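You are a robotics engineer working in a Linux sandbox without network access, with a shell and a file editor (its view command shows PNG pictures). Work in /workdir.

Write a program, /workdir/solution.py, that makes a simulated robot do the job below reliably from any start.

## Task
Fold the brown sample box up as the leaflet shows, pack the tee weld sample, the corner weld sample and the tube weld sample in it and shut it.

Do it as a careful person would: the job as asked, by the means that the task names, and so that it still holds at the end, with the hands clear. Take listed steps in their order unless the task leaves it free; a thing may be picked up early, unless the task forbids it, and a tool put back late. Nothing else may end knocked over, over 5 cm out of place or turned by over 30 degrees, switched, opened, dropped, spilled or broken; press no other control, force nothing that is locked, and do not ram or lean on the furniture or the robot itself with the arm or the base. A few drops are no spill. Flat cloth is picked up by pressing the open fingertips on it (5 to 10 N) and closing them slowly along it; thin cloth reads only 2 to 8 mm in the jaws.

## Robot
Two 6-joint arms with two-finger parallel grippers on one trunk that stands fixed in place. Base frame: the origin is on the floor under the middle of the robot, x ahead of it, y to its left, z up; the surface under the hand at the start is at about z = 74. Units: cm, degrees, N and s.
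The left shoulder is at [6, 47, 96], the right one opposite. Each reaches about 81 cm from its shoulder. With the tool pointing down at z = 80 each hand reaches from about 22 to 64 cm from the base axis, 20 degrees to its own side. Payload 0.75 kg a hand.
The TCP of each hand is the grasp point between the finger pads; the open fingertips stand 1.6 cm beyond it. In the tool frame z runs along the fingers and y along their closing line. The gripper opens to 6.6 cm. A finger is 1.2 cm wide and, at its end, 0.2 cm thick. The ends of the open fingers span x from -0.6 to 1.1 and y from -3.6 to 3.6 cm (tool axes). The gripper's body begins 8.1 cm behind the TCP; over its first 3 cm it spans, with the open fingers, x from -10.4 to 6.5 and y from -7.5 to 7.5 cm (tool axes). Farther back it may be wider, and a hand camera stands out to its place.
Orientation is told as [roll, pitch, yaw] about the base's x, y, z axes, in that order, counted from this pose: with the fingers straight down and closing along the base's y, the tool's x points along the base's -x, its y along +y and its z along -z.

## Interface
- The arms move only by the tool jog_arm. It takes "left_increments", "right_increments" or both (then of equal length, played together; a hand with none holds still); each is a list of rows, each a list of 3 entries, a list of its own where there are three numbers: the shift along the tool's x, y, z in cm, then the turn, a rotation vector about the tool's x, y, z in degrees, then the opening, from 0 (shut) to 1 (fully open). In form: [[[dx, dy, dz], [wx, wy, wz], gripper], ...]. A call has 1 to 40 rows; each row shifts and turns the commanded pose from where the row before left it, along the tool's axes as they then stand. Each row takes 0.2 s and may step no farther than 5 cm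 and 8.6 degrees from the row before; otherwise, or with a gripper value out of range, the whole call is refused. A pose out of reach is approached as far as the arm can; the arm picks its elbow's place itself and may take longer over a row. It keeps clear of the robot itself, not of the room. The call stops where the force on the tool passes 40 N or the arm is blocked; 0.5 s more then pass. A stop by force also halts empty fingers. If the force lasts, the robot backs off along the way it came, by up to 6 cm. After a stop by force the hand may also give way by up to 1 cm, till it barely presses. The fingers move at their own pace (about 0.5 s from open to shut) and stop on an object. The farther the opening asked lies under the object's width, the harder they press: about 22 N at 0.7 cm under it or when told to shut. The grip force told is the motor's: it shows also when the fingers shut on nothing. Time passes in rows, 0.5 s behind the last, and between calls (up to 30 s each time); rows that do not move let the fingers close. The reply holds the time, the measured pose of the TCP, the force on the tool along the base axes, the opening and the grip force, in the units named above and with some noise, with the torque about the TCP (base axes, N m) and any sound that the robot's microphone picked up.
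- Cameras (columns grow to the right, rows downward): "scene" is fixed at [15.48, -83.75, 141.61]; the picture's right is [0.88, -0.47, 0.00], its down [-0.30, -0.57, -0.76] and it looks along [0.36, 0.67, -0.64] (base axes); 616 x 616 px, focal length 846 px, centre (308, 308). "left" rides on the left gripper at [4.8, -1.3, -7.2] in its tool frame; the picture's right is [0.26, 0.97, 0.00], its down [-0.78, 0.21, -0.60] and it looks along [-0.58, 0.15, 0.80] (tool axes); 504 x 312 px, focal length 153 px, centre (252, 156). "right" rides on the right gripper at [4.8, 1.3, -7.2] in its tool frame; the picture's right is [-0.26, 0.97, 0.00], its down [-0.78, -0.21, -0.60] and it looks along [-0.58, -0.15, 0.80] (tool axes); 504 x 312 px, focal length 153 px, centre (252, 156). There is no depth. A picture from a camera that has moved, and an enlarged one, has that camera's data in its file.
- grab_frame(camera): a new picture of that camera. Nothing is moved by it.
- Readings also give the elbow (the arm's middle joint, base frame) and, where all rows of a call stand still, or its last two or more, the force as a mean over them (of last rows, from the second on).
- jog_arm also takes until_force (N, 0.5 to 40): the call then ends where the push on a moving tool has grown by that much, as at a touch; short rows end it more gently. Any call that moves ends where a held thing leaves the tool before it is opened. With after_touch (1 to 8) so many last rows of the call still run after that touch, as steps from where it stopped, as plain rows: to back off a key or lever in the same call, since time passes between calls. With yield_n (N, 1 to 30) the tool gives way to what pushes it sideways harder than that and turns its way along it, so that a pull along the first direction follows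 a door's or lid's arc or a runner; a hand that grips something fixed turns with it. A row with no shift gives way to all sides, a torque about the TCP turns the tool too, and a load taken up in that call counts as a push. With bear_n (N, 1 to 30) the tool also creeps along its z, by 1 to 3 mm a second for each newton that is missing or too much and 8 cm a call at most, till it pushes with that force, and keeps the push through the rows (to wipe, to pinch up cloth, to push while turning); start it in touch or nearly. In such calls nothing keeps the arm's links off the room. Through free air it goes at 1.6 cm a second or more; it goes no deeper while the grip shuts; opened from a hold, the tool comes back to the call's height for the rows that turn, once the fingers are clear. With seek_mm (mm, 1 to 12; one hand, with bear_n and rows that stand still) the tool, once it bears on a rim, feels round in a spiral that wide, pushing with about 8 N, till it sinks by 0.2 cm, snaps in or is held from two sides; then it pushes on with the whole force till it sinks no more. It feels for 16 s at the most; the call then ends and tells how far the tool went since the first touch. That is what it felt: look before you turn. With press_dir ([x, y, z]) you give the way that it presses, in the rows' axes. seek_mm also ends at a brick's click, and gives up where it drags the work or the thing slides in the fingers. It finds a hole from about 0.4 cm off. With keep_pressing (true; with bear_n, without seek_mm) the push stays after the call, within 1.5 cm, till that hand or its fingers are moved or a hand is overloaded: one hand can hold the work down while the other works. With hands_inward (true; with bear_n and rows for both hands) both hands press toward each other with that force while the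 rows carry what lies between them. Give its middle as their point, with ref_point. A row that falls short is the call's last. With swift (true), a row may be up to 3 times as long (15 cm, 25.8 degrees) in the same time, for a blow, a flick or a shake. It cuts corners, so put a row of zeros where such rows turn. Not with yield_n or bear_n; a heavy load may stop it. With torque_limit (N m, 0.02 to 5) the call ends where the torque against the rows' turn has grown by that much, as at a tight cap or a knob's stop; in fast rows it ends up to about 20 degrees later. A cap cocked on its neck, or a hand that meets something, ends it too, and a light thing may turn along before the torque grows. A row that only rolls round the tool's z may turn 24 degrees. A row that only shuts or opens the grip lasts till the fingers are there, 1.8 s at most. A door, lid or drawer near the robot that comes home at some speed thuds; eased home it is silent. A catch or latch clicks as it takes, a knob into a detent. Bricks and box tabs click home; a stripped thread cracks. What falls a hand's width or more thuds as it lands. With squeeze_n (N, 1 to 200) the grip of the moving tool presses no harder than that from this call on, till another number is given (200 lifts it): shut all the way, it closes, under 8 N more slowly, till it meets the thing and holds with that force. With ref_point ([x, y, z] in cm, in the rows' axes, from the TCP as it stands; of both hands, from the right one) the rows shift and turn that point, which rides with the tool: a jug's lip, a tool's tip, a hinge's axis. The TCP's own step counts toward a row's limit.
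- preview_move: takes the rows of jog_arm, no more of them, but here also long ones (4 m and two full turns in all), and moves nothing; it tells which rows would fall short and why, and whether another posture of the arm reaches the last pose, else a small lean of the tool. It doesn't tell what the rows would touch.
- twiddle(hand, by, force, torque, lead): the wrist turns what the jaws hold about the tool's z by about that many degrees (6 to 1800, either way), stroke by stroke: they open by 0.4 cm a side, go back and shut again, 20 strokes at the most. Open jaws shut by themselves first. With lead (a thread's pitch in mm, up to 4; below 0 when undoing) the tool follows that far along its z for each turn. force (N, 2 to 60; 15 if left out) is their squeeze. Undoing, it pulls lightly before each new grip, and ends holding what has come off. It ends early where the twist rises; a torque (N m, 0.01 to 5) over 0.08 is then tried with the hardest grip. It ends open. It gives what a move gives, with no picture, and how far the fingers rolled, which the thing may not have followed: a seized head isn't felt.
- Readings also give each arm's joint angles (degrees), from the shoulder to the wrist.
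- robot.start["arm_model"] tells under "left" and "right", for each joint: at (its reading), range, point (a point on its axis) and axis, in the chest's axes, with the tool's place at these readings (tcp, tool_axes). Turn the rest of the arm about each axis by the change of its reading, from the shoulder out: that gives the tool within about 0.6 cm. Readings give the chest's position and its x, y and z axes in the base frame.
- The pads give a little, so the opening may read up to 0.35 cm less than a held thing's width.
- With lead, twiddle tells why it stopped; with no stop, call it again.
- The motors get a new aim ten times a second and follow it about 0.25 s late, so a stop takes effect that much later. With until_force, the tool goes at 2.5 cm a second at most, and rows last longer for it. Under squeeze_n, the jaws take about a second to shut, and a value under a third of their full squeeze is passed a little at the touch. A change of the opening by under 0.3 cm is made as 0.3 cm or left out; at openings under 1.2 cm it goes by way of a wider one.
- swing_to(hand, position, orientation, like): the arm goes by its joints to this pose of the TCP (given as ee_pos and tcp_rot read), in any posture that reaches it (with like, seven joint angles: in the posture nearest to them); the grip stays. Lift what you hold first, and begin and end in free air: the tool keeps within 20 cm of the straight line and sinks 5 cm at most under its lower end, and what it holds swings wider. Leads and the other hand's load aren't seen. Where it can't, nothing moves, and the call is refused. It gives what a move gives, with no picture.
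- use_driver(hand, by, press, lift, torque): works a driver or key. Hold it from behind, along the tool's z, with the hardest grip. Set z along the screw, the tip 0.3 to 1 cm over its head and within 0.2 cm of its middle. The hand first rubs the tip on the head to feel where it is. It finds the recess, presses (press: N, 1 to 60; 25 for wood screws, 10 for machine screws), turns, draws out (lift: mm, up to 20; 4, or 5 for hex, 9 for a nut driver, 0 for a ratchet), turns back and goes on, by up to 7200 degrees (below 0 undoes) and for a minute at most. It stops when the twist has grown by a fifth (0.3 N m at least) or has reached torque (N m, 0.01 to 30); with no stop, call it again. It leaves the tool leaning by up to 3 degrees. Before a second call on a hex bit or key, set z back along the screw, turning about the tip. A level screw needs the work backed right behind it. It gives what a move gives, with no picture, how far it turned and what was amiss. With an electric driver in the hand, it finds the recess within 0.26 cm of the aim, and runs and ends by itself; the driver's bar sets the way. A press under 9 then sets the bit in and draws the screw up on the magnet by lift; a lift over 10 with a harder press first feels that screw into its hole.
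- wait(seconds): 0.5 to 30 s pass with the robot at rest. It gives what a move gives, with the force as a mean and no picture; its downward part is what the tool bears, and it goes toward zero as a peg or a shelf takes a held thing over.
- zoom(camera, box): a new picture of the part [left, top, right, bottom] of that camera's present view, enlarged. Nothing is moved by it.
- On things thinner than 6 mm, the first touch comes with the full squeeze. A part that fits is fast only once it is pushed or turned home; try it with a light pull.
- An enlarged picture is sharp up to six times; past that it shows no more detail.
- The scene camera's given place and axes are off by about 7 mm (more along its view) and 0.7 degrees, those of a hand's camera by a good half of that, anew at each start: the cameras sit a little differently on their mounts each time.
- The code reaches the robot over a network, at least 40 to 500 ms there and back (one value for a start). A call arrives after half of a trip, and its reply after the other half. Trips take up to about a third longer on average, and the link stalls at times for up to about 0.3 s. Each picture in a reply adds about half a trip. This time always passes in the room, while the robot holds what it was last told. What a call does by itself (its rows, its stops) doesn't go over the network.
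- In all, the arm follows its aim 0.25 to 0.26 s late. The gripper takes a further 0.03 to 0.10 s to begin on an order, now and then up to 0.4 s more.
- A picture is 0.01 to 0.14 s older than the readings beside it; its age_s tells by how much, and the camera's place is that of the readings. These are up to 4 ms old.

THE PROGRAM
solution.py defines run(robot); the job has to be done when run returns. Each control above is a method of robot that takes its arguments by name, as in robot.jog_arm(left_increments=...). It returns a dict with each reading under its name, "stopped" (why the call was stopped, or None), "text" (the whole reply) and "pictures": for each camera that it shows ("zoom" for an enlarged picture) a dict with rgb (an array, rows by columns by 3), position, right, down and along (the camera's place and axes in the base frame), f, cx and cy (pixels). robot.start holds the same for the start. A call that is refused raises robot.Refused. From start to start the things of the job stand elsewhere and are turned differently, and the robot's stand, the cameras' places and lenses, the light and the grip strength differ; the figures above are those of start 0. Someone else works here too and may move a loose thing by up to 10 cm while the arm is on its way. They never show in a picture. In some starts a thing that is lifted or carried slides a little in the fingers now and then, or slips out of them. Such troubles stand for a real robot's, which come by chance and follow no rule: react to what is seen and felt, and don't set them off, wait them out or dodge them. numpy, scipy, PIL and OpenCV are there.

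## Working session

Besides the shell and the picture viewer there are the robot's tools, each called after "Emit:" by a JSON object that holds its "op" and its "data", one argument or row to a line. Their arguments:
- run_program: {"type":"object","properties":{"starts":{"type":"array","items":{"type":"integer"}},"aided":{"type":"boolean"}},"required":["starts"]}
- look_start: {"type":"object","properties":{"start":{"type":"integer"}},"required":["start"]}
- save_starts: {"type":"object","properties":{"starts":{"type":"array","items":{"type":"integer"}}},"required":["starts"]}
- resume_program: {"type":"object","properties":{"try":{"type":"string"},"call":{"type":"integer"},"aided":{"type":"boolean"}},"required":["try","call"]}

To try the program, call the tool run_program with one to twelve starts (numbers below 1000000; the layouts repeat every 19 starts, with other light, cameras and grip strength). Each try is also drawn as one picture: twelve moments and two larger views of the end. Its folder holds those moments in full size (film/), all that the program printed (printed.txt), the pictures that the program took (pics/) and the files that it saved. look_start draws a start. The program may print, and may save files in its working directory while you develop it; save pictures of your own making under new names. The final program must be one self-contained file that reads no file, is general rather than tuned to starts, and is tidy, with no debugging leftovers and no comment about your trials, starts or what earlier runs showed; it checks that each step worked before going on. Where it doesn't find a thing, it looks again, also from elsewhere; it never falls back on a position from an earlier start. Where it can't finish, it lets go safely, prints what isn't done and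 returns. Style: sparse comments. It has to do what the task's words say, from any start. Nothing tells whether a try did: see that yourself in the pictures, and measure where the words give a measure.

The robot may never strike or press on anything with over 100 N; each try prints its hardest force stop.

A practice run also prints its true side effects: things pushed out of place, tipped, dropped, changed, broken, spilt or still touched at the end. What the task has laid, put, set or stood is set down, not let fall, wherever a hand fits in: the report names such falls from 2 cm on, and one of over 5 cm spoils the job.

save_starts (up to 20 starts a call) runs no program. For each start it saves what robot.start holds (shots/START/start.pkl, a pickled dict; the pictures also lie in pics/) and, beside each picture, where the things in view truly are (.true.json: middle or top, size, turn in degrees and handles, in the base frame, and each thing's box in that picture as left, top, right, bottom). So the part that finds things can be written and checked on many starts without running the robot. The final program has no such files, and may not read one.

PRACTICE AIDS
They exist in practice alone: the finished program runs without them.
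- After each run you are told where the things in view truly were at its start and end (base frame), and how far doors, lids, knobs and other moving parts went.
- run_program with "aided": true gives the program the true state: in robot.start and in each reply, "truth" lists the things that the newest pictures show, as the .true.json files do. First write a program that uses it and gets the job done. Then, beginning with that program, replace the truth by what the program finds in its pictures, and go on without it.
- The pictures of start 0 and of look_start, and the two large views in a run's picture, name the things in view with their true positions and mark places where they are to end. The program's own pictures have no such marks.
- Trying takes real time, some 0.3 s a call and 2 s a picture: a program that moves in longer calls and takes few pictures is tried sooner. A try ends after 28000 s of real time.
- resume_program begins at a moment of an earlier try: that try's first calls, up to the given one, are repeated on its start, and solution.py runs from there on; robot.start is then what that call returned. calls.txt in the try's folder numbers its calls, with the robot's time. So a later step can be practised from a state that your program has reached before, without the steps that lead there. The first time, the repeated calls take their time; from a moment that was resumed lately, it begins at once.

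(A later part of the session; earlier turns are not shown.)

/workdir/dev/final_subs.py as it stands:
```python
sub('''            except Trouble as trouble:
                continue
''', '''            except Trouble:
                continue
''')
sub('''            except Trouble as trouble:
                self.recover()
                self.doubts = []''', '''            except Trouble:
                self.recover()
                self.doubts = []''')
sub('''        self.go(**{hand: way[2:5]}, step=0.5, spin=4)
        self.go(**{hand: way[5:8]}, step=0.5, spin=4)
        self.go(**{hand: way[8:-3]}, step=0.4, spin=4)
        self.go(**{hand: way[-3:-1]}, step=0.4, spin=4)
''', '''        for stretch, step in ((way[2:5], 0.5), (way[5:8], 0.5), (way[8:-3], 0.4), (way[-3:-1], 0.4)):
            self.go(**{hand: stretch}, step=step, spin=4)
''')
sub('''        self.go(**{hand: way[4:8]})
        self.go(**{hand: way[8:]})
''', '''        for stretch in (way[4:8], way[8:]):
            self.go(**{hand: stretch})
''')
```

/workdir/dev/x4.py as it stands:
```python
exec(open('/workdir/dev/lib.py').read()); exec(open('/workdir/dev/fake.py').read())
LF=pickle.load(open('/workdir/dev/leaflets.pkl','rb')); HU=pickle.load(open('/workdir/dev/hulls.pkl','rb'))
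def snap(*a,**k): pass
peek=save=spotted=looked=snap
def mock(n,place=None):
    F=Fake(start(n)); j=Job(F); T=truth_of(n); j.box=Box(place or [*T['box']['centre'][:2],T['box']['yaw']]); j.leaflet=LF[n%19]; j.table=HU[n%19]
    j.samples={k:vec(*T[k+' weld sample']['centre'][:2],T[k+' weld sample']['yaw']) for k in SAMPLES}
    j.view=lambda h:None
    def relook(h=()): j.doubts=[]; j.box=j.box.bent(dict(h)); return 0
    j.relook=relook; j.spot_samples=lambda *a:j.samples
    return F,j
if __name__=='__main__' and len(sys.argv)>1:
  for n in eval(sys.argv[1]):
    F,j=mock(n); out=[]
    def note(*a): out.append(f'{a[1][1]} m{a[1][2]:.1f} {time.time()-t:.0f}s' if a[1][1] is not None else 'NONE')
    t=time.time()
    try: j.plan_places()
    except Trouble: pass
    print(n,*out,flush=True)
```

```bash
cd /workdir && md5sum solution.py dev/final_v1.py && wc -l solution.py src/*.py && diff -r src src_v9 | head -80; cat dev/final.py | head -60
```

```text
5f98db808bb8524cfb5522f245fc5a7d  solution.py
5f98db808bb8524cfb5522f245fc5a7d  dev/final_v1.py
  2054 solution.py
    85 src/a_math.py
   223 src/b_arm.py
   114 src/c_box.py
   352 src/d_sight.py
   420 src/e_job.py
   337 src/f_fold.py
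   205 src/g_lid.py
   191 src/h_pack.py
   178 src/i_all.py
  4159 total
diff -r src/d_sight.py src_v9/d_sight.py
163c163
<     x, _, matched, missed = align(views, model, [shift, shift, 4 * shift, *loose.values()], reaches)
---
>     x, cover, matched, missed = align(views, model, [shift, shift, 4 * shift, *loose.values()], reaches)
diff -r src/f_fold.py src_v9/f_fold.py
293c293
<         goal = Box(place, self.box.angles)
---
>         best, goal = (np.inf, None), Box(place, self.box.angles)
diff -r src/h_pack.py src_v9/h_pack.py
5c5
< GRIP_TILTS = [(a, 0) for a in (0, 15, -15, 28, -28, 40, -40, 52, -52)] + list(product((0, 20, -20), (9, -9, 18, -18)))
---
> GRIP_TILTS = [(a, 0) for a in (0, 15, -15, 28, -28, 40, -40)] + list(product((0, 20, -20), (9, -9, 18, -18)))
38,39c38
<         ways = Ways(partial(self.transfer_way, name),
<                     lambda course, turned, tilt: abs(tilt[0]) / 14 + abs(tilt[1]) / 8 + len(course[1]) / 6 + 5 * (abs(tilt[0]) > 45),
---
>         ways = Ways(partial(self.transfer_way, name), lambda course, turned, tilt: abs(tilt[0]) / 14 + abs(tilt[1]) / 8 + len(course[1]) / 6,
diff -r src/i_all.py src_v9/i_all.py
86d85
<                 print('Trouble in trying to %s: %s.' % (what, trouble))
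171c170
<     except Exception as trouble:
---
>     except Trouble as trouble:
import glob, re, sys, ast
text = ''.join(open(f).read() for f in sorted(glob.glob('/workdir/src/*.py')))
out = []
for line in text.split('\n'):
    s = line.strip()
    if re.match(r'(note|snap|peek|save|looked|spotted)\(', s) or ': note(' in s:
        continue
    if s.endswith('# debug'):
        continue
    out.append(line)
text = '\n'.join(out)
def sub(a, b, n=1):
    global text
    assert text.count(a) == n, (text.count(a), a)
    text = text.replace(a, b)
exec(open('/workdir/dev/final_subs.py').read())
text = re.sub(r'\n{4,}', '\n\n\n', text).rstrip('\n') + '\n'
ast.parse(text)
open(sys.argv[1] if len(sys.argv) > 1 else '/workdir/solution.py', 'w').write(text)
# unused names
tree = ast.parse(text)
for fn in ast.walk(tree):
    if isinstance(fn, ast.FunctionDef):
        stored = {n.id for n in ast.walk(fn) if isinstance(n, ast.Name) and isinstance(n.ctx, ast.Store)} | {h.name for h in ast.walk(fn) if isinstance(h, ast.ExceptHandler) and h.name} | {a.arg for a in fn.args.args}
        loaded = {n.id for n in ast.walk(fn) if isinstance(n, ast.Name) and isinstance(n.ctx, ast.Load)}
        un = stored - loaded - {'_', 'self'}
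        if un: print('unused in', fn.name, un)
loaded = {n.id for n in ast.walk(tree) if isinstance(n, ast.Name) and isinstance(n.ctx, ast.Load)} | {n.attr for n in ast.walk(tree) if isinstance(n, ast.Attribute) and isinstance(n.ctx, ast.Load)}
names = {n.name for n in ast.walk(tree) if isinstance(n, (ast.FunctionDef, ast.ClassDef))} | {n.id for s in tree.body if isinstance(s, ast.Assign) for n in ast.walk(s) if isinstance(n, ast.Name) and isinstance(n.ctx, ast.Store)} | {n.attr for n in ast.walk(tree) if isinstance(n, ast.Attribute) and isinstance(n.ctx, ast.Store)} | {(a.asname or a.name) for s in tree.body if isinstance(s, (ast.Import, ast.ImportFrom)) for a in s.names}
print('never read:', names - loaded)
print(len(text.split('\n')), 'lines; longest', max(map(len, text.split('\n'))))
```

```bash
cd /workdir && cat dev/x40.py; ls runs | tail -30
```

```text
# whole job on the kinematic stand-in, on made-up layouts
import sys,traceback
args=sys.argv[1:]; sys.argv=sys.argv[:1]
exec(open('/workdir/dev/x4.py').read())
JAWS={k:(-1,v[1]) for k,v in JAWS.items()}
def made(seed):
    r=np.random.default_rng(seed); n=seed%19; F,j=mock(n); b0,l0,t0,s0=j.box,j.leaflet.copy(),j.table.copy(),dict(j.samples)
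    while True:
        d=vec(r.uniform(-2.5,2.5),r.uniform(-5,5),0)
        j.table=t0.copy(); j.table[:,2]-=t0[:,:2]@d[:2]
        j.box=centred(b0.world(MIDDLE)+d+vec(*r.uniform(-3,3,2),0),wrap(b0.place[2]+r.uniform(-15,15)+180*(r.random()<0.3)))
        c=l0[:,:3].mean(0); j.leaflet=np.c_[(l0[:,:3]-c)@rz(r.uniform(-8,8)).T+c+d+vec(*r.uniform(-3,3,2),0),l0[:,3]]
        j.samples={k:vec(*(p[:2]+d[:2]+r.uniform(-4,4,2)),r.uniform(-180,180)) for k,p in s0.items()}
        P=np.array(list(j.samples.values()))
        if apart(j.card_balls(),j.leaflet)>0.5 and gap_to(j.box.spots(),P).min()>4.5 and j.inland(P).min()>3.5 and P[:,0].min()>22 and gap_to(j.leaflet,P).min()>8 and min(length(P[a,:2]-P[b,:2]) for a,b in((0,1),(0,2),(1,2)))>8.5 and j.inland(j.box.spots()).min()>-7 and j.box.spots()[:,0].min()>17: break
    if seed>=10000:
        j.table[:,1]*=-1; j.leaflet[:,1]*=-1; j.box=Box(j.box.place*[1,-1,-1]+[0,0,180]); j.samples={k:p*[1,-1,-1] for k,p in j.samples.items()}
    return F,j
if args:
  for n in eval(args[0]):
    F,j=made(n); out=[]; t=time.time()
    def note(*a):
        if a[0].startswith('TROUBLE'): out.append(str(a[1:]))
        if len(args)>1: print(*a)
    def roll(orig=j.roll_front):
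        orig(); j.box,j.locked=j.box.bent(TRAY),list(TRAY)
    j.roll_front=roll
    type(j).anchor=property(lambda s:None,lambda s,v:None)
    j.take_stock=lambda n:None; j.find_things=lambda:None; table_sides=lambda v:j.table
    try:
        for name,st in STAGES.items(): st(j)
        out.append(f'OK {F.clock:.0f}')
    except Trouble as e: out.append('GAVE UP '+str(e))
    except Exception: out.append('CRASH '+traceback.format_exc()[-400:])
    print(n,n%19,f'{time.time()-t:.0f}s',*out,flush=True)
111_start234
111_start235
111_start236
111_start237
111_start238
111_start239
112_start1000
112_start1001
112_start1002
112_start1003
112_start1004
112_start1005
112_start1006
112_start1007
112_start1008
112_start1009
112_start1010
112_start1011
113_start1012
113_start1013
113_start1014
113_start1015
113_start1016
113_start1017
113_start1018
113_start1019
113_start1020
113_start1021
113_start1026
113_start1036
```

```bash
cd /workdir && (OMP_NUM_THREADS=1 timeout 500 python3 dev/x40.py "[17,55,75,10000,10001,10002,10003,10004]" > /tmp/a.txt 2>&1 &  OMP_NUM_THREADS=1 timeout 500 python3 dev/x40.py "[10005,10006,10007,10008,10009,10010,10011,10012]" > /tmp/b.txt 2>&1; wait); cat /tmp/a.txt /tmp/b.txt; cat dev/x4.py | head -40
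```

```text
Trouble in trying to put the tube sample aside: no hand can reach the tube sample.
Trouble in trying to put the tube sample aside: no hand can reach the tube sample.
Trouble in trying to pack the tube sample: no hand can reach the tube sample.
Trouble in trying to pack the tube sample: no hand can reach the tube sample.
Trouble in trying to pack the tube sample: no hand can reach the tube sample.
Trouble in trying to pack the tube sample: no hand can reach the tube sample.
Trouble in trying to pack the tube sample: no hand can reach the tube sample.
Trouble in trying to pack the tube sample: no hand can reach the tube sample.
Trouble in trying to pack the tube sample: no hand can reach the tube sample.
Trouble in trying to pack the tube sample: no hand can reach the tube sample.
Trouble in trying to pack the tube sample: no hand can reach the tube sample.
17 17 154s ('put the tube sample aside', Trouble('no hand can reach the tube sample')) ('put the tube sample aside', Trouble('no hand can reach the tube sample')) ('pack the tube sample', Trouble('no hand can reach the tube sample')) ('pack the tube sample', Trouble('no hand can reach the tube sample')) ('pack the tube sample', Trouble('no hand can reach the tube sample')) ('pack the tube sample', Trouble('no hand can reach the tube sample')) ('pack the tube sample', Trouble('no hand can reach the tube sample')) ('pack the tube sample', Trouble('no hand can reach the tube sample')) ('pack the tube sample', Trouble('no hand can reach the tube sample')) ('pack the tube sample', Trouble('no hand can reach the tube sample')) ('pack the tube sample', Trouble('no hand can reach the tube sample')) GAVE UP could not pack the tube sample
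Trouble in trying to put the tube sample aside: no hand can reach the tube sample.
Trouble in trying to put the tube sample aside: no hand can reach the tube sample.
Trouble in trying to put the tube sample aside: no hand can reach the tube sample.
Trouble in trying to put the tube sample aside: no hand can reach the tube sample.
Trouble in trying to put the tube sample aside: no hand can reach the tube sample.
Trouble in trying to put the tube sample aside: no hand can reach the tube sample.
Trouble in trying to pack the tube sample: no hand can reach the tube sample.
Trouble in trying to pack the tube sample: no hand can reach the tube sample.
Trouble in trying to pack the tube sample: no hand can reach the tube sample.
Trouble in trying to pack the tube sample: no hand can reach the tube sample.
Trouble in trying to pack the tube sample: no hand can reach the tube sample.
Trouble in trying to pack the tube sample: no hand can reach the tube sample.
Trouble in trying to pack the tube sample: no hand can reach the tube sample.
Trouble in trying to pack the tube sample: no hand can reach the tube sample.
Trouble in trying to pack the tube sample: no hand can reach the tube sample.
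55 17 133s ('put the tube sample aside', Trouble('no hand can reach the tube sample')) ('put the tube sample aside', Trouble('no hand can reach the tube sample')) ('put the tube sample aside', Trouble('no hand can reach the tube sample')) ('put the tube sample aside', Trouble('no hand can reach the tube sample')) ('put the tube sample aside', Trouble('no hand can reach the tube sample')) ('put the tube sample aside', Trouble('no hand can reach the tube sample')) ('pack the tube sample', Trouble('no hand can reach the tube sample')) ('pack the tube sample', Trouble('no hand can reach the tube sample')) ('pack the tube sample', Trouble('no hand can reach the tube sample')) ('pack the tube sample', Trouble('no hand can reach the tube sample')) ('pack the tube sample', Trouble('no hand can reach the tube sample')) ('pack the tube sample', Trouble('no hand can reach the tube sample')) ('pack the tube sample', Trouble('no hand can reach the tube sample')) ('pack the tube sample', Trouble('no hand can reach the tube sample')) ('pack the tube sample', Trouble('no hand can reach the tube sample')) GAVE UP could not pack the tube sample
75 18 17s OK 621
Trouble in trying to pack the tube sample: the tube sample is not to be found.
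Trouble in trying to pack the tube sample: the tube sample is not to be found.
Trouble in trying to pack the tube sample: the tube sample is not to be found.
Trouble in trying to pack the tube sample: the tube sample is not to be found.
Trouble in trying to pack the tube sample: the tube sample is not to be found.
10000 6 24s ('pack the tube sample', Trouble('the tube sample is not to be found')) ('pack the tube sample', Trouble('the tube sample is not to be found')) ('pack the tube sample', Trouble('the tube sample is not to be found')) ('pack the tube sample', Trouble('the tube sample is not to be found')) ('pack the tube sample', Trouble('the tube sample is not to be found')) GAVE UP could not pack the tube sample
10001 7 17s OK 646
10002 8 20s OK 646
10003 9 17s OK 705
Trouble in trying to pack the tube sample: the tube sample is not to be found.
Trouble in trying to pack the tube sample: the tube sample is not to be found.
Trouble in trying to pack the tube sample: the tube sample is not to be found.
Trouble in trying to pack the tube sample: the tube sample is not to be found.
Trouble in trying to pack the tube sample: the tube sample is not to be found.
10004 10 34s ('pack the tube sample', Trouble('the tube sample is not to be found')) ('pack the tube sample', Trouble('the tube sample is not to be found')) ('pack the tube sample', Trouble('the tube sample is not to be found')) ('pack the tube sample', Trouble('the tube sample is not to be found')) ('pack the tube sample', Trouble('the tube sample is not to be found')) GAVE UP could not pack the tube sample
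10005 11 45s OK 701
10006 12 33s OK 631
10007 13 24s OK 644
10008 14 25s OK 626
10009 15 23s OK 680
10010 16 26s OK 611
Trouble in trying to pack the tube sample: the tube sample is not to be found.
Trouble in trying to pack the tube sample: the tube sample is not to be found.
Trouble in trying to pack the tube sample: the tube sample is not to be found.
Trouble in trying to pack the tube sample: the tube sample is not to be found.
10011 17 51s ('pack the tube sample', Trouble('the tube sample is not to be found')) ('pack the tube sample', Trouble('the tube sample is not to be found')) ('pack the tube sample', Trouble('the tube sample is not to be found')) ('pack the tube sample', Trouble('the tube sample is not to be found')) GAVE UP could not pack the tube sample
10012 18 23s OK 657
111 16 37s OK 619
113 18 43s OK 674
exec(open('/workdir/dev/lib.py').read()); exec(open('/workdir/dev/fake.py').read())
LF=pickle.load(open('/workdir/dev/leaflets.pkl','rb')); HU=pickle.load(open('/workdir/dev/hulls.pkl','rb'))
def snap(*a,**k): pass
peek=save=spotted=looked=snap
def mock(n,place=None):
    F=Fake(start(n)); j=Job(F); T=truth_of(n); j.box=Box(place or [*T['box']['centre'][:2],T['box']['yaw']]); j.leaflet=LF[n%19]; j.table=HU[n%19]
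    j.samples={k:vec(*T[k+' weld sample']['centre'][:2],T[k+' weld sample']['yaw']) for k in SAMPLES}
    j.view=lambda h:None
    def relook(h=()): j.doubts=[]; j.box=j.box.bent(dict(h)); return 0
    j.relook=relook; j.spot_samples=lambda *a:j.samples
    return F,j
if __name__=='__main__' and len(sys.argv)>1:
  for n in eval(sys.argv[1]):
    F,j=mock(n); out=[]
    def note(*a): out.append(f'{a[1][1]} m{a[1][2]:.1f} {time.time()-t:.0f}s' if a[1][1] is not None else 'NONE')
    t=time.time()
    try: j.plan_places()
    except Trouble: pass
    print(n,*out,flush=True)
```

```bash
cd /workdir && sed -n 1,700p solution.py
```

```text
import re
from functools import partial
from itertools import product

import numpy as np
import cv2
from scipy.ndimage import map_coordinates
from scipy.optimize import least_squares
from scipy.spatial import ConvexHull, KDTree
from scipy.spatial.transform import Rotation

HANDS = ('left', 'right')
UP = np.array([0., 0., 1.])


def vec(*a):
    return np.array(a, float)


def unit(v):
    v = np.asarray(v, float)
    return v / np.linalg.norm(v)


def sin(deg):
    return np.sin(np.radians(deg))


def cos(deg):
    return np.cos(np.radians(deg))


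def turn(deg):
    return cv2.Rodrigues(np.radians(np.asarray(deg, float)))[0]


def turn_of(R):
    return np.degrees(Rotation.from_matrix(R).as_rotvec())


def wrap(deg):
    return (deg + 180) % 360 - 180


def about(axis, deg):
    i, j, c, s = (axis + 1) % 3, (axis + 2) % 3, cos(deg), sin(deg)
    R = np.zeros(np.shape(deg) + (3, 3))
    R[..., axis, axis], R[..., i, i], R[..., j, j], R[..., j, i], R[..., i, j] = 1, c, c, s, -s
    return R


rx, ry, rz = (partial(about, axis) for axis in range(3))


def bearing(deg):
    return vec(cos(deg), sin(deg), 0)


def length(v):
    return np.linalg.norm(v, axis=-1)


def gap_to(others, points):
    """How far points lie from the nearest of others, seen from above."""
    return KDTree(others[:, :2]).query(points[..., :2])[0]


def axes(z, y):
    z = unit(z)
    y = unit(y - z * np.dot(y, z))
    return np.stack([np.cross(y, z), y, z], 1)


class Trouble(Exception):
    pass


class Cramped(Trouble):
    """The hands cannot carry out a plan with the box where it stands."""

    def __init__(self, *plan):
        super().__init__('the hands cannot get at the box')
        self.plan = plan


# ---------------------------------------------------------------- arms

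DOWN = np.diag([-1., 1., -1.])
UPPER, UPPER_BEND, FORE, WRIST = 30.59, 11.23, 30.0, 19.98
TIP = vec(0.45, 0, 1.61)
SPAN = 6.6
FRICTION = vec(0.28, 0.7, 0.55, 0.1, 0.13, 0.24)
STIFFNESS = vec(43, 265, 227, 10, 37, 10.4)
LIMITS = np.array([[-170, 170], [-100, 68], [25, 174], [-170, 170], [12, 123], [-171, 171]])
FINGER_BALLS = np.array([(0, 0, -1.2, 0.8), (-0.1, 0.2, -3.2, 1.5), (-0.4, 0.6, -6.2, 2.7)])
RAIL_BALLS = np.array([(-0.7, 6, -10, 2.6), (-0.7, 2.4, -10, 2.9)])
HAND_BALLS = np.r_[FINGER_BALLS, FINGER_BALLS * [1, -1, 1, 1], RAIL_BALLS, RAIL_BALLS * [1, -1, 1, 1],
                   [(-0.7, 0, -13.4, 3.3), (4.3, 0, -9, 2.1), (-8.7, 0, -13.2, 3.2), (-4.5, 0, -14.5, 2.3), (-0.45, 0, -17, 3.6), (-0.45, 0, -21.6, 3.6)]]
JAW_SHIFTS = np.outer(np.repeat([1, -1, 0], [3, 3, 10]), (0, SPAN / 2, 0))


class Arm:
    """Kinematics and state of one arm. Poses are those of the middle of the fingertips."""

    def __init__(self, name, reading):
        self.name = name
        self.side = 1 if name == 'left' else -1
        self.shoulder = np.add(reading['chest position'], reading['arm_model'][name]['point'][1])
        self.offset, self.mount, self.drift = np.zeros((3, 6))
        self.read(reading)
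        picture, (p, R) = reading['pictures'][name], self.told
        self.camera = ((picture['position'] - p) @ R - TIP, R.T @ np.stack([picture[k] for k in ('right', 'down', 'along')], 1))
        self.grip = min(1., self.gap / SPAN)
        self.resume()

    def read(self, r):
        a, s = r[self.name + '_joint angles'], -self.side
        rough = vec(s * a[0], a[1], a[3], s * a[4], a[5], s * a[6])
        R = Rotation.from_euler('xyz', r[self.name + '_tcp_rot'], degrees=True).as_matrix() @ DOWN
        self.told = (vec(*r[self.name + '_ee_pos']), R)
        fine = self.ik(self.told[0] + R @ TIP, R, rough)
        self.q = fine if fine is not None and np.abs(fine - rough).max() < 0.4 else rough
        self.gap = r[self.name + '_finger_gap']
        self.force = vec(*r[self.name + '_wrist_force'])

    def chain(self, q):
        q = np.moveaxis(q, -1, 0)
        A = rz(q[0])
        elbow = self.shoulder + (A @ ry(q[1] + UPPER_BEND))[..., 2] * UPPER
        F = A @ ry(q[1] + q[2] - 90)
        return elbow, elbow + F[..., 0] * FORE, F @ rx(q[3]) @ ry(q[4]) @ rx(q[5]) @ ry(90)

    def fk(self, q):
        _, wrist, R = self.chain(q)
        return wrist + R @ (TIP + [0, 0, WRIST]), R

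    def pose(self):
        return self.fk(self.q + self.offset)

    def solve(self, p, R):
        """The joint angles for poses, with the wrist bent the usual way; NaN where out of reach."""
        d = p - R @ (TIP + [0, 0, WRIST]) - self.shoulder
        far = np.where((length(d) > 8) & (length(d) < UPPER + FORE - 0.002), length(d), np.nan)
        waist = np.degrees(np.arctan2(d[..., 1], d[..., 0]))
        upper = np.degrees(np.arctan2(length(d[..., :2]), d[..., 2]) - np.arccos((UPPER**2 + far**2 - FORE**2) / (2 * UPPER * far)))
        bend = 180 - np.degrees(np.arccos((UPPER**2 + FORE**2 - far**2) / (2 * UPPER * FORE)))
        M = (rz(waist) @ ry(upper + bend - 90)).swapaxes(-1, -2) @ R @ ry(-90)
        wrist = np.arctan2(M[..., 1, 0], -M[..., 2, 0]), np.arccos(M[..., 0, 0].clip(-1, 1)), np.arctan2(M[..., 0, 1], M[..., 0, 2])
        return np.stack([waist, upper - UPPER_BEND, bend + UPPER_BEND, *np.degrees(wrist)], -1)

    def ik(self, p, R, near):
        """The joint angles for a pose that lie nearest to the given ones, or None."""
        q = self.solve(p, R)
        options = [near + wrap(o - near) for o in (q, q * [1, 1, 1, 1, -1, 1] + [0, 0, 0, 180, 0, 180])]
        return None if np.isnan(q).any() else min(options, key=lambda o: np.abs(o - near).sum())

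    def ease(self, q):
        """How many degrees postures stay away from the joints' ends and from a stretched arm or wrist."""
        return np.nan_to_num(np.minimum(q - LIMITS[:, 0], LIMITS[:, 1] - q).min(-1), nan=-99)

    def balls(self, q, grip):
        elbow, wrist, R = (a[..., None, :] if i < 2 else a for i, a in enumerate(self.chain(q)))
        hand = HAND_BALLS[:, :3] + np.multiply.outer(grip, JAW_SHIFTS) + TIP + [0, 0, WRIST]
        centres = np.concatenate([wrist + hand @ R.swapaxes(-1, -2), wrist + (elbow - wrist) * vec(0.25, 0.5, 0.75, 1)[:, None]], -2)
        return np.concatenate([centres, np.ones_like(centres[..., :1]) * np.r_[HAND_BALLS[:, 3], [4.5] * 4][:, None]], -1)

    def commanded(self, q, push):
        bend = self.give(q, push) * (length(push) > 4)[..., None] if push.any() else 0
        return q - self.offset + bend + [0, -1, -0.5, 0, 0, 0]

    def bodies(self, q, grip, push=np.zeros(3)):
        """The arm's balls where it truly is, and where its command puts it for the robot's own guard."""
        return np.stack([self.balls(q, grip), self.balls(self.commanded(q, push), grip)], -3)

    def give(self, q, push):
        """How far the joints yield when the fingertips push with this force."""
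        tips = self.fk(q[..., None, :] + 0.01 * np.eye(7, 6))[0]
        levers = (tips[..., :6, :] - tips[..., 6:, :]) / np.radians(0.01) / 100
        return np.degrees((levers * push[..., None, :]).sum(-1) / STIFFNESS)

    def trail(self, q):
        """How far the command has to lead the joints, for their weight and for their friction on the present heading."""
        elbow, wrist, R = self.chain(q)
        load = (1.5 * (elbow - self.shoulder) + wrist - elbow + 5 * R[:, 2]) @ rz(q[0])[:, 0] / 40 - 1.37
        sag = vec(0, -1.15 - 0.7 * load, -0.45, np.cross(R[:, 2], UP) @ (wrist - elbow) / 21, 0, 0)
        return sag + self.drift + (FRICTION + vec(0, 0.5 * load, 0, 0, 0, 0)) * self.heading

    def orders(self, path, gently=False):
        """The poses to command for a path, with the joints' sag, friction and give made up for."""
        q, out = self.q, []
        for p, R, grip, push in path:
            want = self.ik(p, R, q + self.offset)
            bend = self.give(want, push) if push.any() else np.zeros(6)
            want = want - self.offset
            drive = want - q + (bend - self.bend) * (np.abs(want - q) < 0.03) * ((FRICTION < 0.3) | (np.linalg.norm(push) > 8))
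            swing = 0.25 if gently else 2
            self.heading = np.clip(self.heading + np.clip(drive / 0.06, -swing, swing), -1, 1)
            q, self.bend, self.push, self.goal, self.grip = want, bend, push, (p, R), grip
            P, Q = self.fk(q + bend + self.trail(q))
            out.append((P - Q @ TIP, Q, grip))
        return out

    def rows(self, orders):
        out = []
        for P, Q, grip in orders:
            p, R = self.cmd
            out.append([(R.T @ (P - p)).tolist(), turn_of(R.T @ Q).tolist(), float(grip)])
            self.cmd = (P, Q)
        return out

    def resume(self):
        self.cmd, self.goal, self.heading = self.told, self.pose(), np.zeros(6)
        self.push, self.bend = np.zeros(3), np.zeros(6)

    def lag(self):
        q = self.ik(self.cmd[0] + self.cmd[1] @ TIP, self.cmd[1], self.q)
        return np.zeros(6) if q is None else q - self.q

    def learn_sag(self, before):
        moved = (np.abs(self.q - before) > 1.0) & (np.abs(self.heading) > 0.99)
        self.drift = self.drift + 0.4 * moved * np.clip(self.lag() - self.trail(self.q), -1, 1)


class Rig:
    def __init__(self, robot):
        self.robot = robot
        self.arms = {h: Arm(h, robot.start) for h in HANDS}
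        self.reply, self.heard, self.carrying, self.adrift = robot.start, '', None, False

    def __getitem__(self, hand):
        return self.arms[hand]

    def take(self, reply):
        self.reply = reply
        self.heard += ' '.join(re.findall(r'heard:(.*)', reply['text']))
        for arm in self.arms.values():
            arm.read(reply)

    def move(self, ways, step=1.5, spin=6., free=False, rest=0, **options):
        """Moves the hands together through their waypoints (p, R, opening, push); None keeps a value."""
        last = {h: (*self[h].goal, self[h].grip, self[h].push) for h in ways}
        paths = {h: [] for h in ways}
        for k in range(max(map(len, ways.values()))):
            ends, n = {}, 1
            for h, way in ways.items():
                point = tuple(way[k]) if k < len(way) else ()
                ends[h] = [old if new is None else new for old, new in zip(last[h], (point + (None,) * 4))]
                n = max(n, int(np.ceil(max(np.linalg.norm(ends[h][0] - last[h][0]) / step,
                                           np.linalg.norm(turn_of(last[h][1].T @ ends[h][1])) / spin,
                                           np.linalg.norm(ends[h][3] - last[h][3]) / 3))))
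            for h, (P, Q, G, F) in ends.items():
                p, R, g, f = last[h]
                w = turn_of(R.T @ Q)
                paths[h] += [(p + (P - p) * t, R @ turn(w * t), g + (G - g) * t, f + (F - f) * t)
                             for t in np.arange(1, n + 1) / n]
                last[h] = (P, Q, G, F)
        return self.play({h: path + path[-1:] * rest for h, path in paths.items()}, free, **options)

    def play(self, paths, free=False, gently=False, **options):
        before = {h: self[h].q for h in paths}
        if any(np.isnan(self[h].solve(*map(np.array, list(zip(*path))[:2]))).any() for h, path in paths.items()):
            raise Trouble('a hand cannot reach that far')
        orders = {h: self[h].orders(path, gently) for h, path in paths.items()}
        while any(orders.values()):
            standing = {h: (*self[h].cmd, self[h].grip) for h in HANDS}
            try:
                self.take(self.robot.jog_arm(**{h + '_increments': self[h].rows(todo[:40]) for h, todo in orders.items()}, **options))
            except self.robot.Refused as refusal:
                for h in HANDS:
                    self[h].cmd, self[h].goal = standing[h][:2], self[h].pose()
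                raise Trouble('a move was refused: %s' % refusal)
            stop = self.reply['stopped']
            if stop and 'left the tool' in stop and not self.carrying:
                orders = self.catch_up(orders, standing, int(re.search(r'row (\d+)', stop).group(1)) - 1)
            elif stop or 'out of reach' in self.reply['text']:
                for arm in self.arms.values():
                    arm.resume()
                self.adrift = not stop
                raise Trouble('a hand was stopped: %s' % (stop or 'out of reach'))
            else:
                orders = {h: todo[40:] for h, todo in orders.items()}
        for h in paths if free else ():
            self[h].learn_sag(before[h])

    def catch_up(self, orders, standing, done):
        """The orders left after a stop, which has set both commands to the measured poses."""
        count = len(next(iter(orders.values()))) - done
        rest = {h: orders[h][done:] if h in orders else [standing[h]] * count for h in HANDS}
        for h, todo in rest.items():
            (p, R), (P, Q, grip) = self[h].told, todo[0]
            self[h].cmd = (p, R)
            todo[:0] = [(p + (P - p) * t, R @ turn(turn_of(R.T @ Q) * t), grip) for t in (0.25, 0.5, 0.75)]
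        return rest

    def restate(self):
        """Gives the commanded poses anew, which are not known after a move has fallen short."""
        for h, arm in self.arms.items():
            turned = Rotation.from_matrix(arm.cmd[1] @ DOWN).as_euler('xyz', degrees=True)
            try:
                self.take(self.robot.swing_to(hand=h, position=arm.cmd[0].tolist(), orientation=turned.tolist(), like=list(self.reply[h + '_joint angles'])))
            except self.robot.Refused:
                return
        self.adrift = False

    def wait(self, seconds):
        self.take(self.robot.wait(seconds=seconds))


# ---------------------------------------------------------------- the box

TABLE = 74.0
HALF_CARD = 0.15
SIDE_X, SIDE_END, EAR_Y, WALL_Y, HEIGHT = 9.15, 13.05, 5.32, 5.65, 3.91
TOP_Y, INNER_Y, INNER_END = 9.56, 10.24, 13.81
WING_X, WING_END, FLAP_Y, FLAP_END = 8.77, 11.83, 19.87, 22.9
MIDDLE = vec(0, 4, 0)


def mirrored(half):
    return half + [(-x, y) for x, y in half[::-1]]


def blank_panels():
    """Per panel: parent, direction away from its crease, the crease's distance, outline on the flat blank."""
    panels = {
        'base': (None, (0, -1), -WALL_Y, mirrored([(SIDE_X, -WALL_Y), (SIDE_X, WALL_Y)])),
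        'front': ('base', (0, -1), WALL_Y, mirrored([(9.27, -TOP_Y), (9.27, -6.18), (SIDE_X, -WALL_Y)])),
        'top': ('front', (0, -1), TOP_Y, mirrored([(8.85, -INNER_Y), (8.85, -TOP_Y)])),
        'inner': ('top', (0, -1), INNER_Y, mirrored([(8.56, -INNER_END), (8.85, -INNER_Y)])),
        'back': (None, (0, 1), WALL_Y, mirrored([(SIDE_X, WALL_Y), (SIDE_X, TOP_Y)])),
        'lid': ('back', (0, 1), TOP_Y, mirrored([(WING_X, TOP_Y), (WING_X, FLAP_Y)])),
        'flap': ('lid', (0, 1), FLAP_Y, mirrored([(8.2, FLAP_Y), (7.08, FLAP_END)]))}
    for s in (1, -1):
        for name, parent, away, crease, outline in (
                ('side', 'base', (s, 0), SIDE_X, [(SIDE_X, -5.33), (SIDE_END, -5.33), (SIDE_END, 5.33), (SIDE_X, 5.33)]),
                ('front ear', ('side', s), (0, -1), EAR_Y,
                 [(9.47, -10.27), (11.82, -10.27), (12.85, -8.28), (12.85, -EAR_Y), (9.47, -EAR_Y)]),
< truncated lines 338-418 >
... = (HALF_CARD - o[2]) / np.where(np.abs(d[:, 2]) < 1e-6, 1e-6, d[:, 2])
        depth = np.where((far > 0) & (far < depth) & PANELS[name].holds(o + d * far[:, None]), far, depth)
    return depth


# ---------------------------------------------------------------- pictures

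FINGER_EDGES = [[(0.96, 3.27, 1.61), (1.52, 4.31, -1.)], [(0.96, 3.27, 1.61), (-0.06, 3.27, 1.61)],
                [(-0.06, 3.27, 1.61), (-0.96, 3.51, -1.)]]
TEAL = vec(-0.42, 0, 0.03)


def balanced(rgb):
    """A picture without its colour cast, which the table top gives away."""
    some = rgb[::3, ::3].reshape(-1, 3)
    some = some[some.sum(1) > 150] + 1.
    tints, usual = np.log(some / some[:, 1:2]), TEAL
    for spread in (0.2, 0.12):
        usual = np.median(np.r_[tints[length(tints - usual) < spread], [usual] * 100], 0)
    return (rgb * np.exp(TEAL - usual)).astype(np.float32)


def sample(image, uv, order=1):
    return map_coordinates(image, [uv[..., 1] - 0.5, uv[..., 0] - 0.5], order=order)


class View:
    """A picture, sorted into card and table, with the pose that its camera is believed to have."""

    def __init__(self, picture, arm=None):
        self.f, self.centre, self.arm = picture['f'], vec(picture['cx'], picture['cy']), arm
        self.eye = vec(*picture['position'])
        self.axes = np.stack([picture['right'], picture['down'], picture['along']], 1)
        self.given = (self.eye, self.axes)
        if arm:
            p, R = arm.told
            self.q, self.gap = arm.q, arm.gap
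            self.given = ((self.eye - p) @ R - TIP, R.T @ self.axes)
        self.rgb = balanced(picture['rgb'])
        r, g, b = cv2.split(cv2.GaussianBlur(self.rgb, (0, 0), 0.7))
        total = r + g + b + 1
        self.card = (r - b > 0.1 * total) & (r > g) & (g > b) & (r > 45)
        self.table = (g - r > 0.06 * total) & (b - r > 0.05 * total) & (total > 90)
        self.brown = self.card & (r - b > 0.15 * total)
        self.paper = (r >= b - 0.02 * total) & (r - b < 0.12 * total) & (total > 270)
        tints = (((g + b) / 2 - r) / total, self.table), ((r - b) / total, self.card)
        self.ground = np.max([tint / np.median(np.r_[tint[mask], [0.2] * 200]) * 2.5 - 0.9 for tint, mask in tints], 0).clip(0, 1).astype(np.float32)
        self.kind = self.card.astype(np.float32) - self.table
        self.tone = self.rgb[..., 0] - 0.3 * self.rgb[..., 2]

    def pose(self, mount, offset=None):
        eye, axes_ = self.given[0] + mount[:3], turn(mount[3:]) @ self.given[1]
        if self.arm:
            p, R = self.arm.fk(self.q + offset)
            eye, axes_ = p + R @ eye, R @ axes_
        return eye, axes_

    def project(self, points, pose=None):
        eye, axes_ = pose or (self.eye, self.axes)
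        d = (points - eye) @ axes_
        return self.centre + self.f * d[..., :2] / np.maximum(d[..., 2:], 0.01)

    def rays(self, uv):
        return np.c_[(uv - self.centre) / self.f, np.ones(len(uv))] @ self.axes.T

    def shows(self, uv, margin=0):
        return ((uv > margin) & (uv < vec(*self.card.shape[::-1]) - margin)).all(-1)

    def agreement(self, frames):
        """How many more pixels show card than table where the panels would be."""
        mask = np.zeros(self.kind.shape, np.uint8)
        for name, (R, t) in frames.items():
            points = PANELS[name].corners @ R.T + t
            if ((points - self.eye) @ self.axes[:, 2]).min() < 1:
                points = np.r_[points, PANELS[name].rim @ R.T + t]
                points = points[(points - self.eye) @ self.axes[:, 2] > 1]
            if len(points):
                cv2.fillConvexPoly(mask, cv2.convexHull(self.project(points).astype(np.int32)), 1)
        return self.kind[mask > 0].sum()

    def outline(self, frames):
        """Rim points that should stand out against the table: panel index, flat point, pixel, outward normal and pixels per cm."""
        index, flat, here, beside, out, seen = [], [], [], [], [], []
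        for i, (name, (R, t)) in enumerate(frames.items()):
            rim, normals = PANELS[name].rim, PANELS[name].rim_normals
            along = np.cross(UP, normals)
            away = np.cross(along, rim - (self.eye - t) @ R)
            away *= np.sign((away * normals).sum(1))[:, None]
            points = rim + np.outer(np.sign(away[:, 2]), UP * HALF_CARD)
            index += [i] * len(rim)
            flat.append(points)
            seen.append(points @ R.T + t - self.eye)
            for store, p in ((here, points), (beside, points + 0.01 * along), (out, points + 1e-3 * away)):
                store.append(self.project(p @ R.T + t))
        index, flat, uv = np.array(index), np.concatenate(flat), np.concatenate(here)
        n = (np.concatenate(beside) - uv)[:, ::-1] * [1, -1]
        n *= (np.sign((n * (np.concatenate(out) - uv)).sum(1)) / (np.linalg.norm(n, axis=1) + 1e-9))[:, None]
        seen = np.concatenate(seen)
        keep = self.shows(uv, 4) & (seen[:, 2] < -0.15 * length(seen))
        for step in (0.5, 3.5):
            keep[keep] = np.isinf(card_depth(frames, self.eye, self.rays(uv[keep] + step * n[keep])))
        return index[keep], flat[keep], uv[keep], n[keep], self.f / (seen[keep] @ self.axes[:, 2])

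    def edges(self, uv, n, reach):
        """The nearest step from card to table along each normal: how far off, and whether there is one."""
        s = np.arange(-reach - 3, reach + 3.1, 0.5)
        line = uv[:, None] + n[:, None] * s[:, None]
        kind, tone = sample(self.kind, line, 0), sample(self.tone, line)
        drop = np.maximum(tone[:, 5:-7] - tone[:, 7:-5], 0) * (kind[:, 1:-11] > 0) * (kind[:, 11:-1] < 0)
        s = s[6:-6]
        nearest = s[np.where(drop > 4, np.abs(s), np.inf).argmin(1)]
        drop = drop * (np.abs(s - nearest[:, None]) < 3.1)
        weight = np.maximum(drop - 0.6 * drop.max(1, initial=0)[:, None], 0)
        return weight @ s / (weight.sum(1) + 1e-9), drop.max(1, initial=0) > 4


def align(views, model, spread, reaches):
    """Fits model(x) -> (box, camera poses) to the outlines. Gives x, its covariance, and outline points matched and missed."""
    x, spread = np.zeros(len(spread)), np.array(spread, float)
    for reach in reaches:
        box, poses = model(x)
        frames, pairs = box.frames(), []
        for view, pose in zip(views, poses):
            view.eye, view.axes = pose
            index, flat, uv, n, _ = view.outline(frames)
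            off, found = view.edges(uv, n, reach)
            pairs.append((index[found], flat[found], (uv + n * off[:, None])[found], n[found]))
        scale = max(0.5, reach / 5)

        def misses(x):
            box, poses = model(x)
            R, t = map(np.array, zip(*box.frames().values()))
            return np.concatenate([((view.project(np.einsum('nij,nj->ni', R[index], flat) + t[index], pose) - uv) * n).sum(1)
                                   for view, pose, (index, flat, uv, n) in zip(views, poses, pairs)])

        for _ in range(3):
            miss = misses(x)
            weight = 1 / (scale**2 + miss**2) / 4
            J = np.array([misses(x + 1e-3 * e) - miss for e in np.eye(len(x))]).T * 1e3
            cover = np.linalg.inv(J.T * weight @ J + np.diag(spread**-2))
            x = x - cover @ (J.T * weight @ miss + x / spread**2)
    box, poses = model(x)
    frames, matched, missed = box.frames(), 0, 0
    for view, pose in zip(views, poses):
        view.eye, view.axes = pose
        _, _, uv, n, scale = view.outline(frames)
        off, found = view.edges(uv, n, 2)
        matched += (found & (np.abs(off) < 1.2)).sum()
        for side in (1, -1):
            beside = uv + side * n * np.maximum(3, 0.35 * scale)[:, None]
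            bare = np.isinf(card_depth(frames, view.eye, view.rays(beside)))
            missed += (sample(view.kind, beside, 0) == 2 * bare - 1).sum()
    return x, cover, matched, missed


def place_camera(view, box, shift=2., twist=4., reaches=(40, 25, 15, 8, 4, 2, 2)):
    eye, axes_ = view.eye, view.axes
    return align([view], lambda x: (box, [(eye + x[:3], turn(x[3:]) @ axes_)]), [shift] * 3 + [twist] * 3, reaches)


def place_box(views, box, loose=(), shift=1., reaches=(16, 8, 4, 2, 2)):
    """The box as the views show it; loose tells how many degrees each uncertain crease may be off."""
    loose, poses = dict(loose), [(view.eye, view.axes) for view in views]

    def model(x):
        return Box(box.place + x[:3], {**box.angles, **{k: box.angles[k] + d for k, d in zip(loose, x[3:])}}), poses

    x, _, matched, missed = align(views, model, [shift, shift, 4 * shift, *loose.values()], reaches)
    return model(x)[0], matched, missed


def likeliest(views, boxes):
    """The box that covers the card best; the first one unless another is clearly better."""
    weights = [min(length(boxes[0].spots() - view.eye).min() / 18, 1)**2 for view in views]
    scores = np.array([[view.agreement(frames) for view in views] for frames in map(Box.frames, boxes)]) @ weights
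    changes = [sum(abs(a - boxes[0].angles[k]) for k, a in box.angles.items()) for box in boxes]
    return boxes[np.argmax(scores - 2 * np.array(changes))]


def search_box(views, box):
    for step, count, twist in ((3, 4, 15), (1, 2, 5)):
        shifts = step * np.arange(-count, count + 1)
        box = likeliest(views, [Box(box.place + d, box.angles) for d in product(shifts, shifts, twist * np.arange(-2, 3))])
    return box


GRID = np.stack(np.meshgrid(np.arange(0, 110, 0.5), np.arange(-75, 75, 0.5), [TABLE], indexing='ij'), -1)[:, :, 0]


def from_above(view, image, height=0.):
    return sample(image.astype(np.float32), view.project(GRID + UP * height))


def table_sides(views):
    """Unit normals and distances of the lines that bound the table, as far as it has been seen."""
    votes = []
    for view in views:
        tints = view.rgb / (view.rgb.sum(-1, keepdims=True) + 1)
        usual = np.median(np.r_[tints[view.table], [[0.2, 0.4, 0.4]]], 0)
        alike = view.table & (length(tints - usual) < 0.45 * length(usual - 1 / 3))
        unlike = ~view.table & ~view.card & (view.rgb.sum(-1) > 200)
        near = length(GRID - view.eye) < 3.5 * (view.eye[2] - TABLE)
        votes.append([from_above(view, kind) * near for kind in (alike, unlike)])
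    alike, unlike = np.sum(votes, 0)
    seen = cv2.morphologyEx(((alike > 1.5) & (alike > unlike)).astype(np.uint8), cv2.MORPH_OPEN, np.ones((5, 5)))
    _, labels, stats, _ = cv2.connectedComponentsWithStats(seen)
    return ConvexHull(GRID[(seen > 0) & (stats[labels, cv2.CC_STAT_AREA] > 400)][:, :2]).equations


def blank_guesses(views):
    """The likeliest place of the flat blank, and the likeliest with the lid the other way."""
    seen = sum(from_above(view, view.kind) for view in views)
    seen = np.pad(np.clip(seen, -1, 1), 54)
    cells = np.stack(np.meshgrid(*[np.arange(-54, 55) / 2] * 2, [0.], indexing='ij'), -1)[:, :, 0]
    guesses = []
    for yaw in range(0, 360, 4):
        shape = sum(panel.holds(cells @ rz(yaw)) for panel in PANELS.values()).clip(0, 1).astype(np.float32)
        score = cv2.matchTemplate(seen, 2 * shape - cv2.dilate(shape, np.ones((11, 11))), cv2.TM_CCORR)
        guesses.append((score.max(), *GRID[np.unravel_index(score.argmax(), score.shape)][:2], wrap(yaw)))
    best = max(guesses)
    return [Box(g[1:]) for g in (best, max(g for g in guesses if abs(wrap(g[3] - best[3])) > 120))]


def find_leaflet(views):
    """Balls that cover the leaflet's board, known by its two large drawings and its foot on the table."""
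    across = np.arange(-20.5, 21, 0.5)
    drawn = (np.abs(across + 9.7) < 5) | (np.abs(across - 10.4) < 5)
    rows = [('table', 0, -1.2, across), ('paper', 0, 0.9, across), ('brown', 4, 2.3, across[drawn]), ('paper', 4, 2.3, across[~drawn])]
    maps = [np.pad(np.max([from_above(v, getattr(v, kind), z) for v in views], 0), 44) for kind, z, _, _ in rows]
    best = (0.,)
    for yaw in range(-180, 1, 3):
        score = 1
        for seen, (_, _, back, line) in zip(maps, rows):
            cells = np.round(2 * np.c_[line, np.full(len(line), back)] @ rz(yaw)[:2, :2].T).astype(int) + 44
            kernel = np.zeros((89, 89), np.float32)
            kernel[tuple(cells.T)] = 1
            score = score * cv2.matchTemplate(seen, kernel / kernel.sum(), cv2.TM_CCORR)
        best = max(best, (score.max(), *GRID[np.unravel_index(score.argmax(), score.shape)], yaw))
    if best[0] < 0.15:
        return np.zeros((0, 4))
    face = np.array([(a, 0.5 * b + 2, 0.866 * b - 1) for a in np.linspace(-19, 19, 11) for b in np.linspace(1, 28, 8)])
    return np.c_[vec(*best[1:4]) + face @ rz(best[4]).T, np.full(len(face), 3.3)]


SAMPLES = {'tee': (3, 2, 0), 'corner': (3, 1.6, 1.45), 'tube': (2, 2, 0)}


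def sample_parts(name):
    """The corners of a sample's plate and of its upright part."""
    a, b, y = SAMPLES[name]
    upright = rz(np.arange(0, 360, 20))[..., 0] * 1.3 if name == 'tube' else np.array(list(product((-a, a), (y - 0.15, y + 0.15), [0])))
    return np.array(list(product((-a, a), (-b, b), (0, 0.3)))), np.r_[upright, upright + 2 * UP]


def sample_pattern(eye, name, yaw):
    """Weights, a millimetre apart on the table, that reward table or card round the sample's shape and punish them within."""
    shape = np.zeros((121, 121), np.uint8)
    for part, value in zip(sample_parts(name), (3, 1)):
        corners = part @ rz(-yaw)
        flat = (eye + (corners - eye) * eye[2] / (eye[2] - corners[:, 2:]))[:, 1::-1]
        cv2.fillConvexPoly(shape, cv2.convexHull(np.round(160 * (flat + 6)).astype(np.int32)), value, shift=4)
    within = cv2.erode(shape, np.ones((3, 3))).astype(np.float32)
    around = (cv2.dilate(shape, np.ones((9, 9))) > 0) & (shape == 0)
    return (around / around.sum() - 2 * within / within.sum()).astype(np.float32)


def fit_sample(views, name, spot):
    """How well a sample matches the views near a spot, near 1 at best, and its place."""
    place, cells = vec(*spot[:2], 0), np.moveaxis(np.mgrid[-80:81, -80:81, :1][..., 0], 0, -1) / 10
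    for twists in (np.arange(0, {'tee': 180, 'corner': 360, 'tube': 90}[name], 10), np.arange(-8, 9, 2)):
        origin = vec(*place[:2], TABLE)
        patches = [sample(view.ground, view.project(origin + cells)) for view in views]
        match = np.mean([[cv2.matchTemplate(patch, sample_pattern(view.eye - origin, name, place[2] + twist), cv2.TM_CCORR)
                          for twist in twists] for view, patch in zip(views, patches)], 0)
        k, i, j = np.unravel_index(match.argmax(), match.shape)
        place = place + (i / 10 - 2, j / 10 - 2, twists[k])
    return match.max(), place


def find_samples(views, box, allowed, needed):
    """The places of the samples that the views show in the allowed cells of the grid; needed gives, for a spot, the match that each must reach."""
    radius = length(np.mgrid[-10:11, -10:11].T / 2)
    disc, ring = ((k / k.sum()).astype(np.float32) for k in (radius < 1.6, (radius > 4) & (radius < 5)))
```

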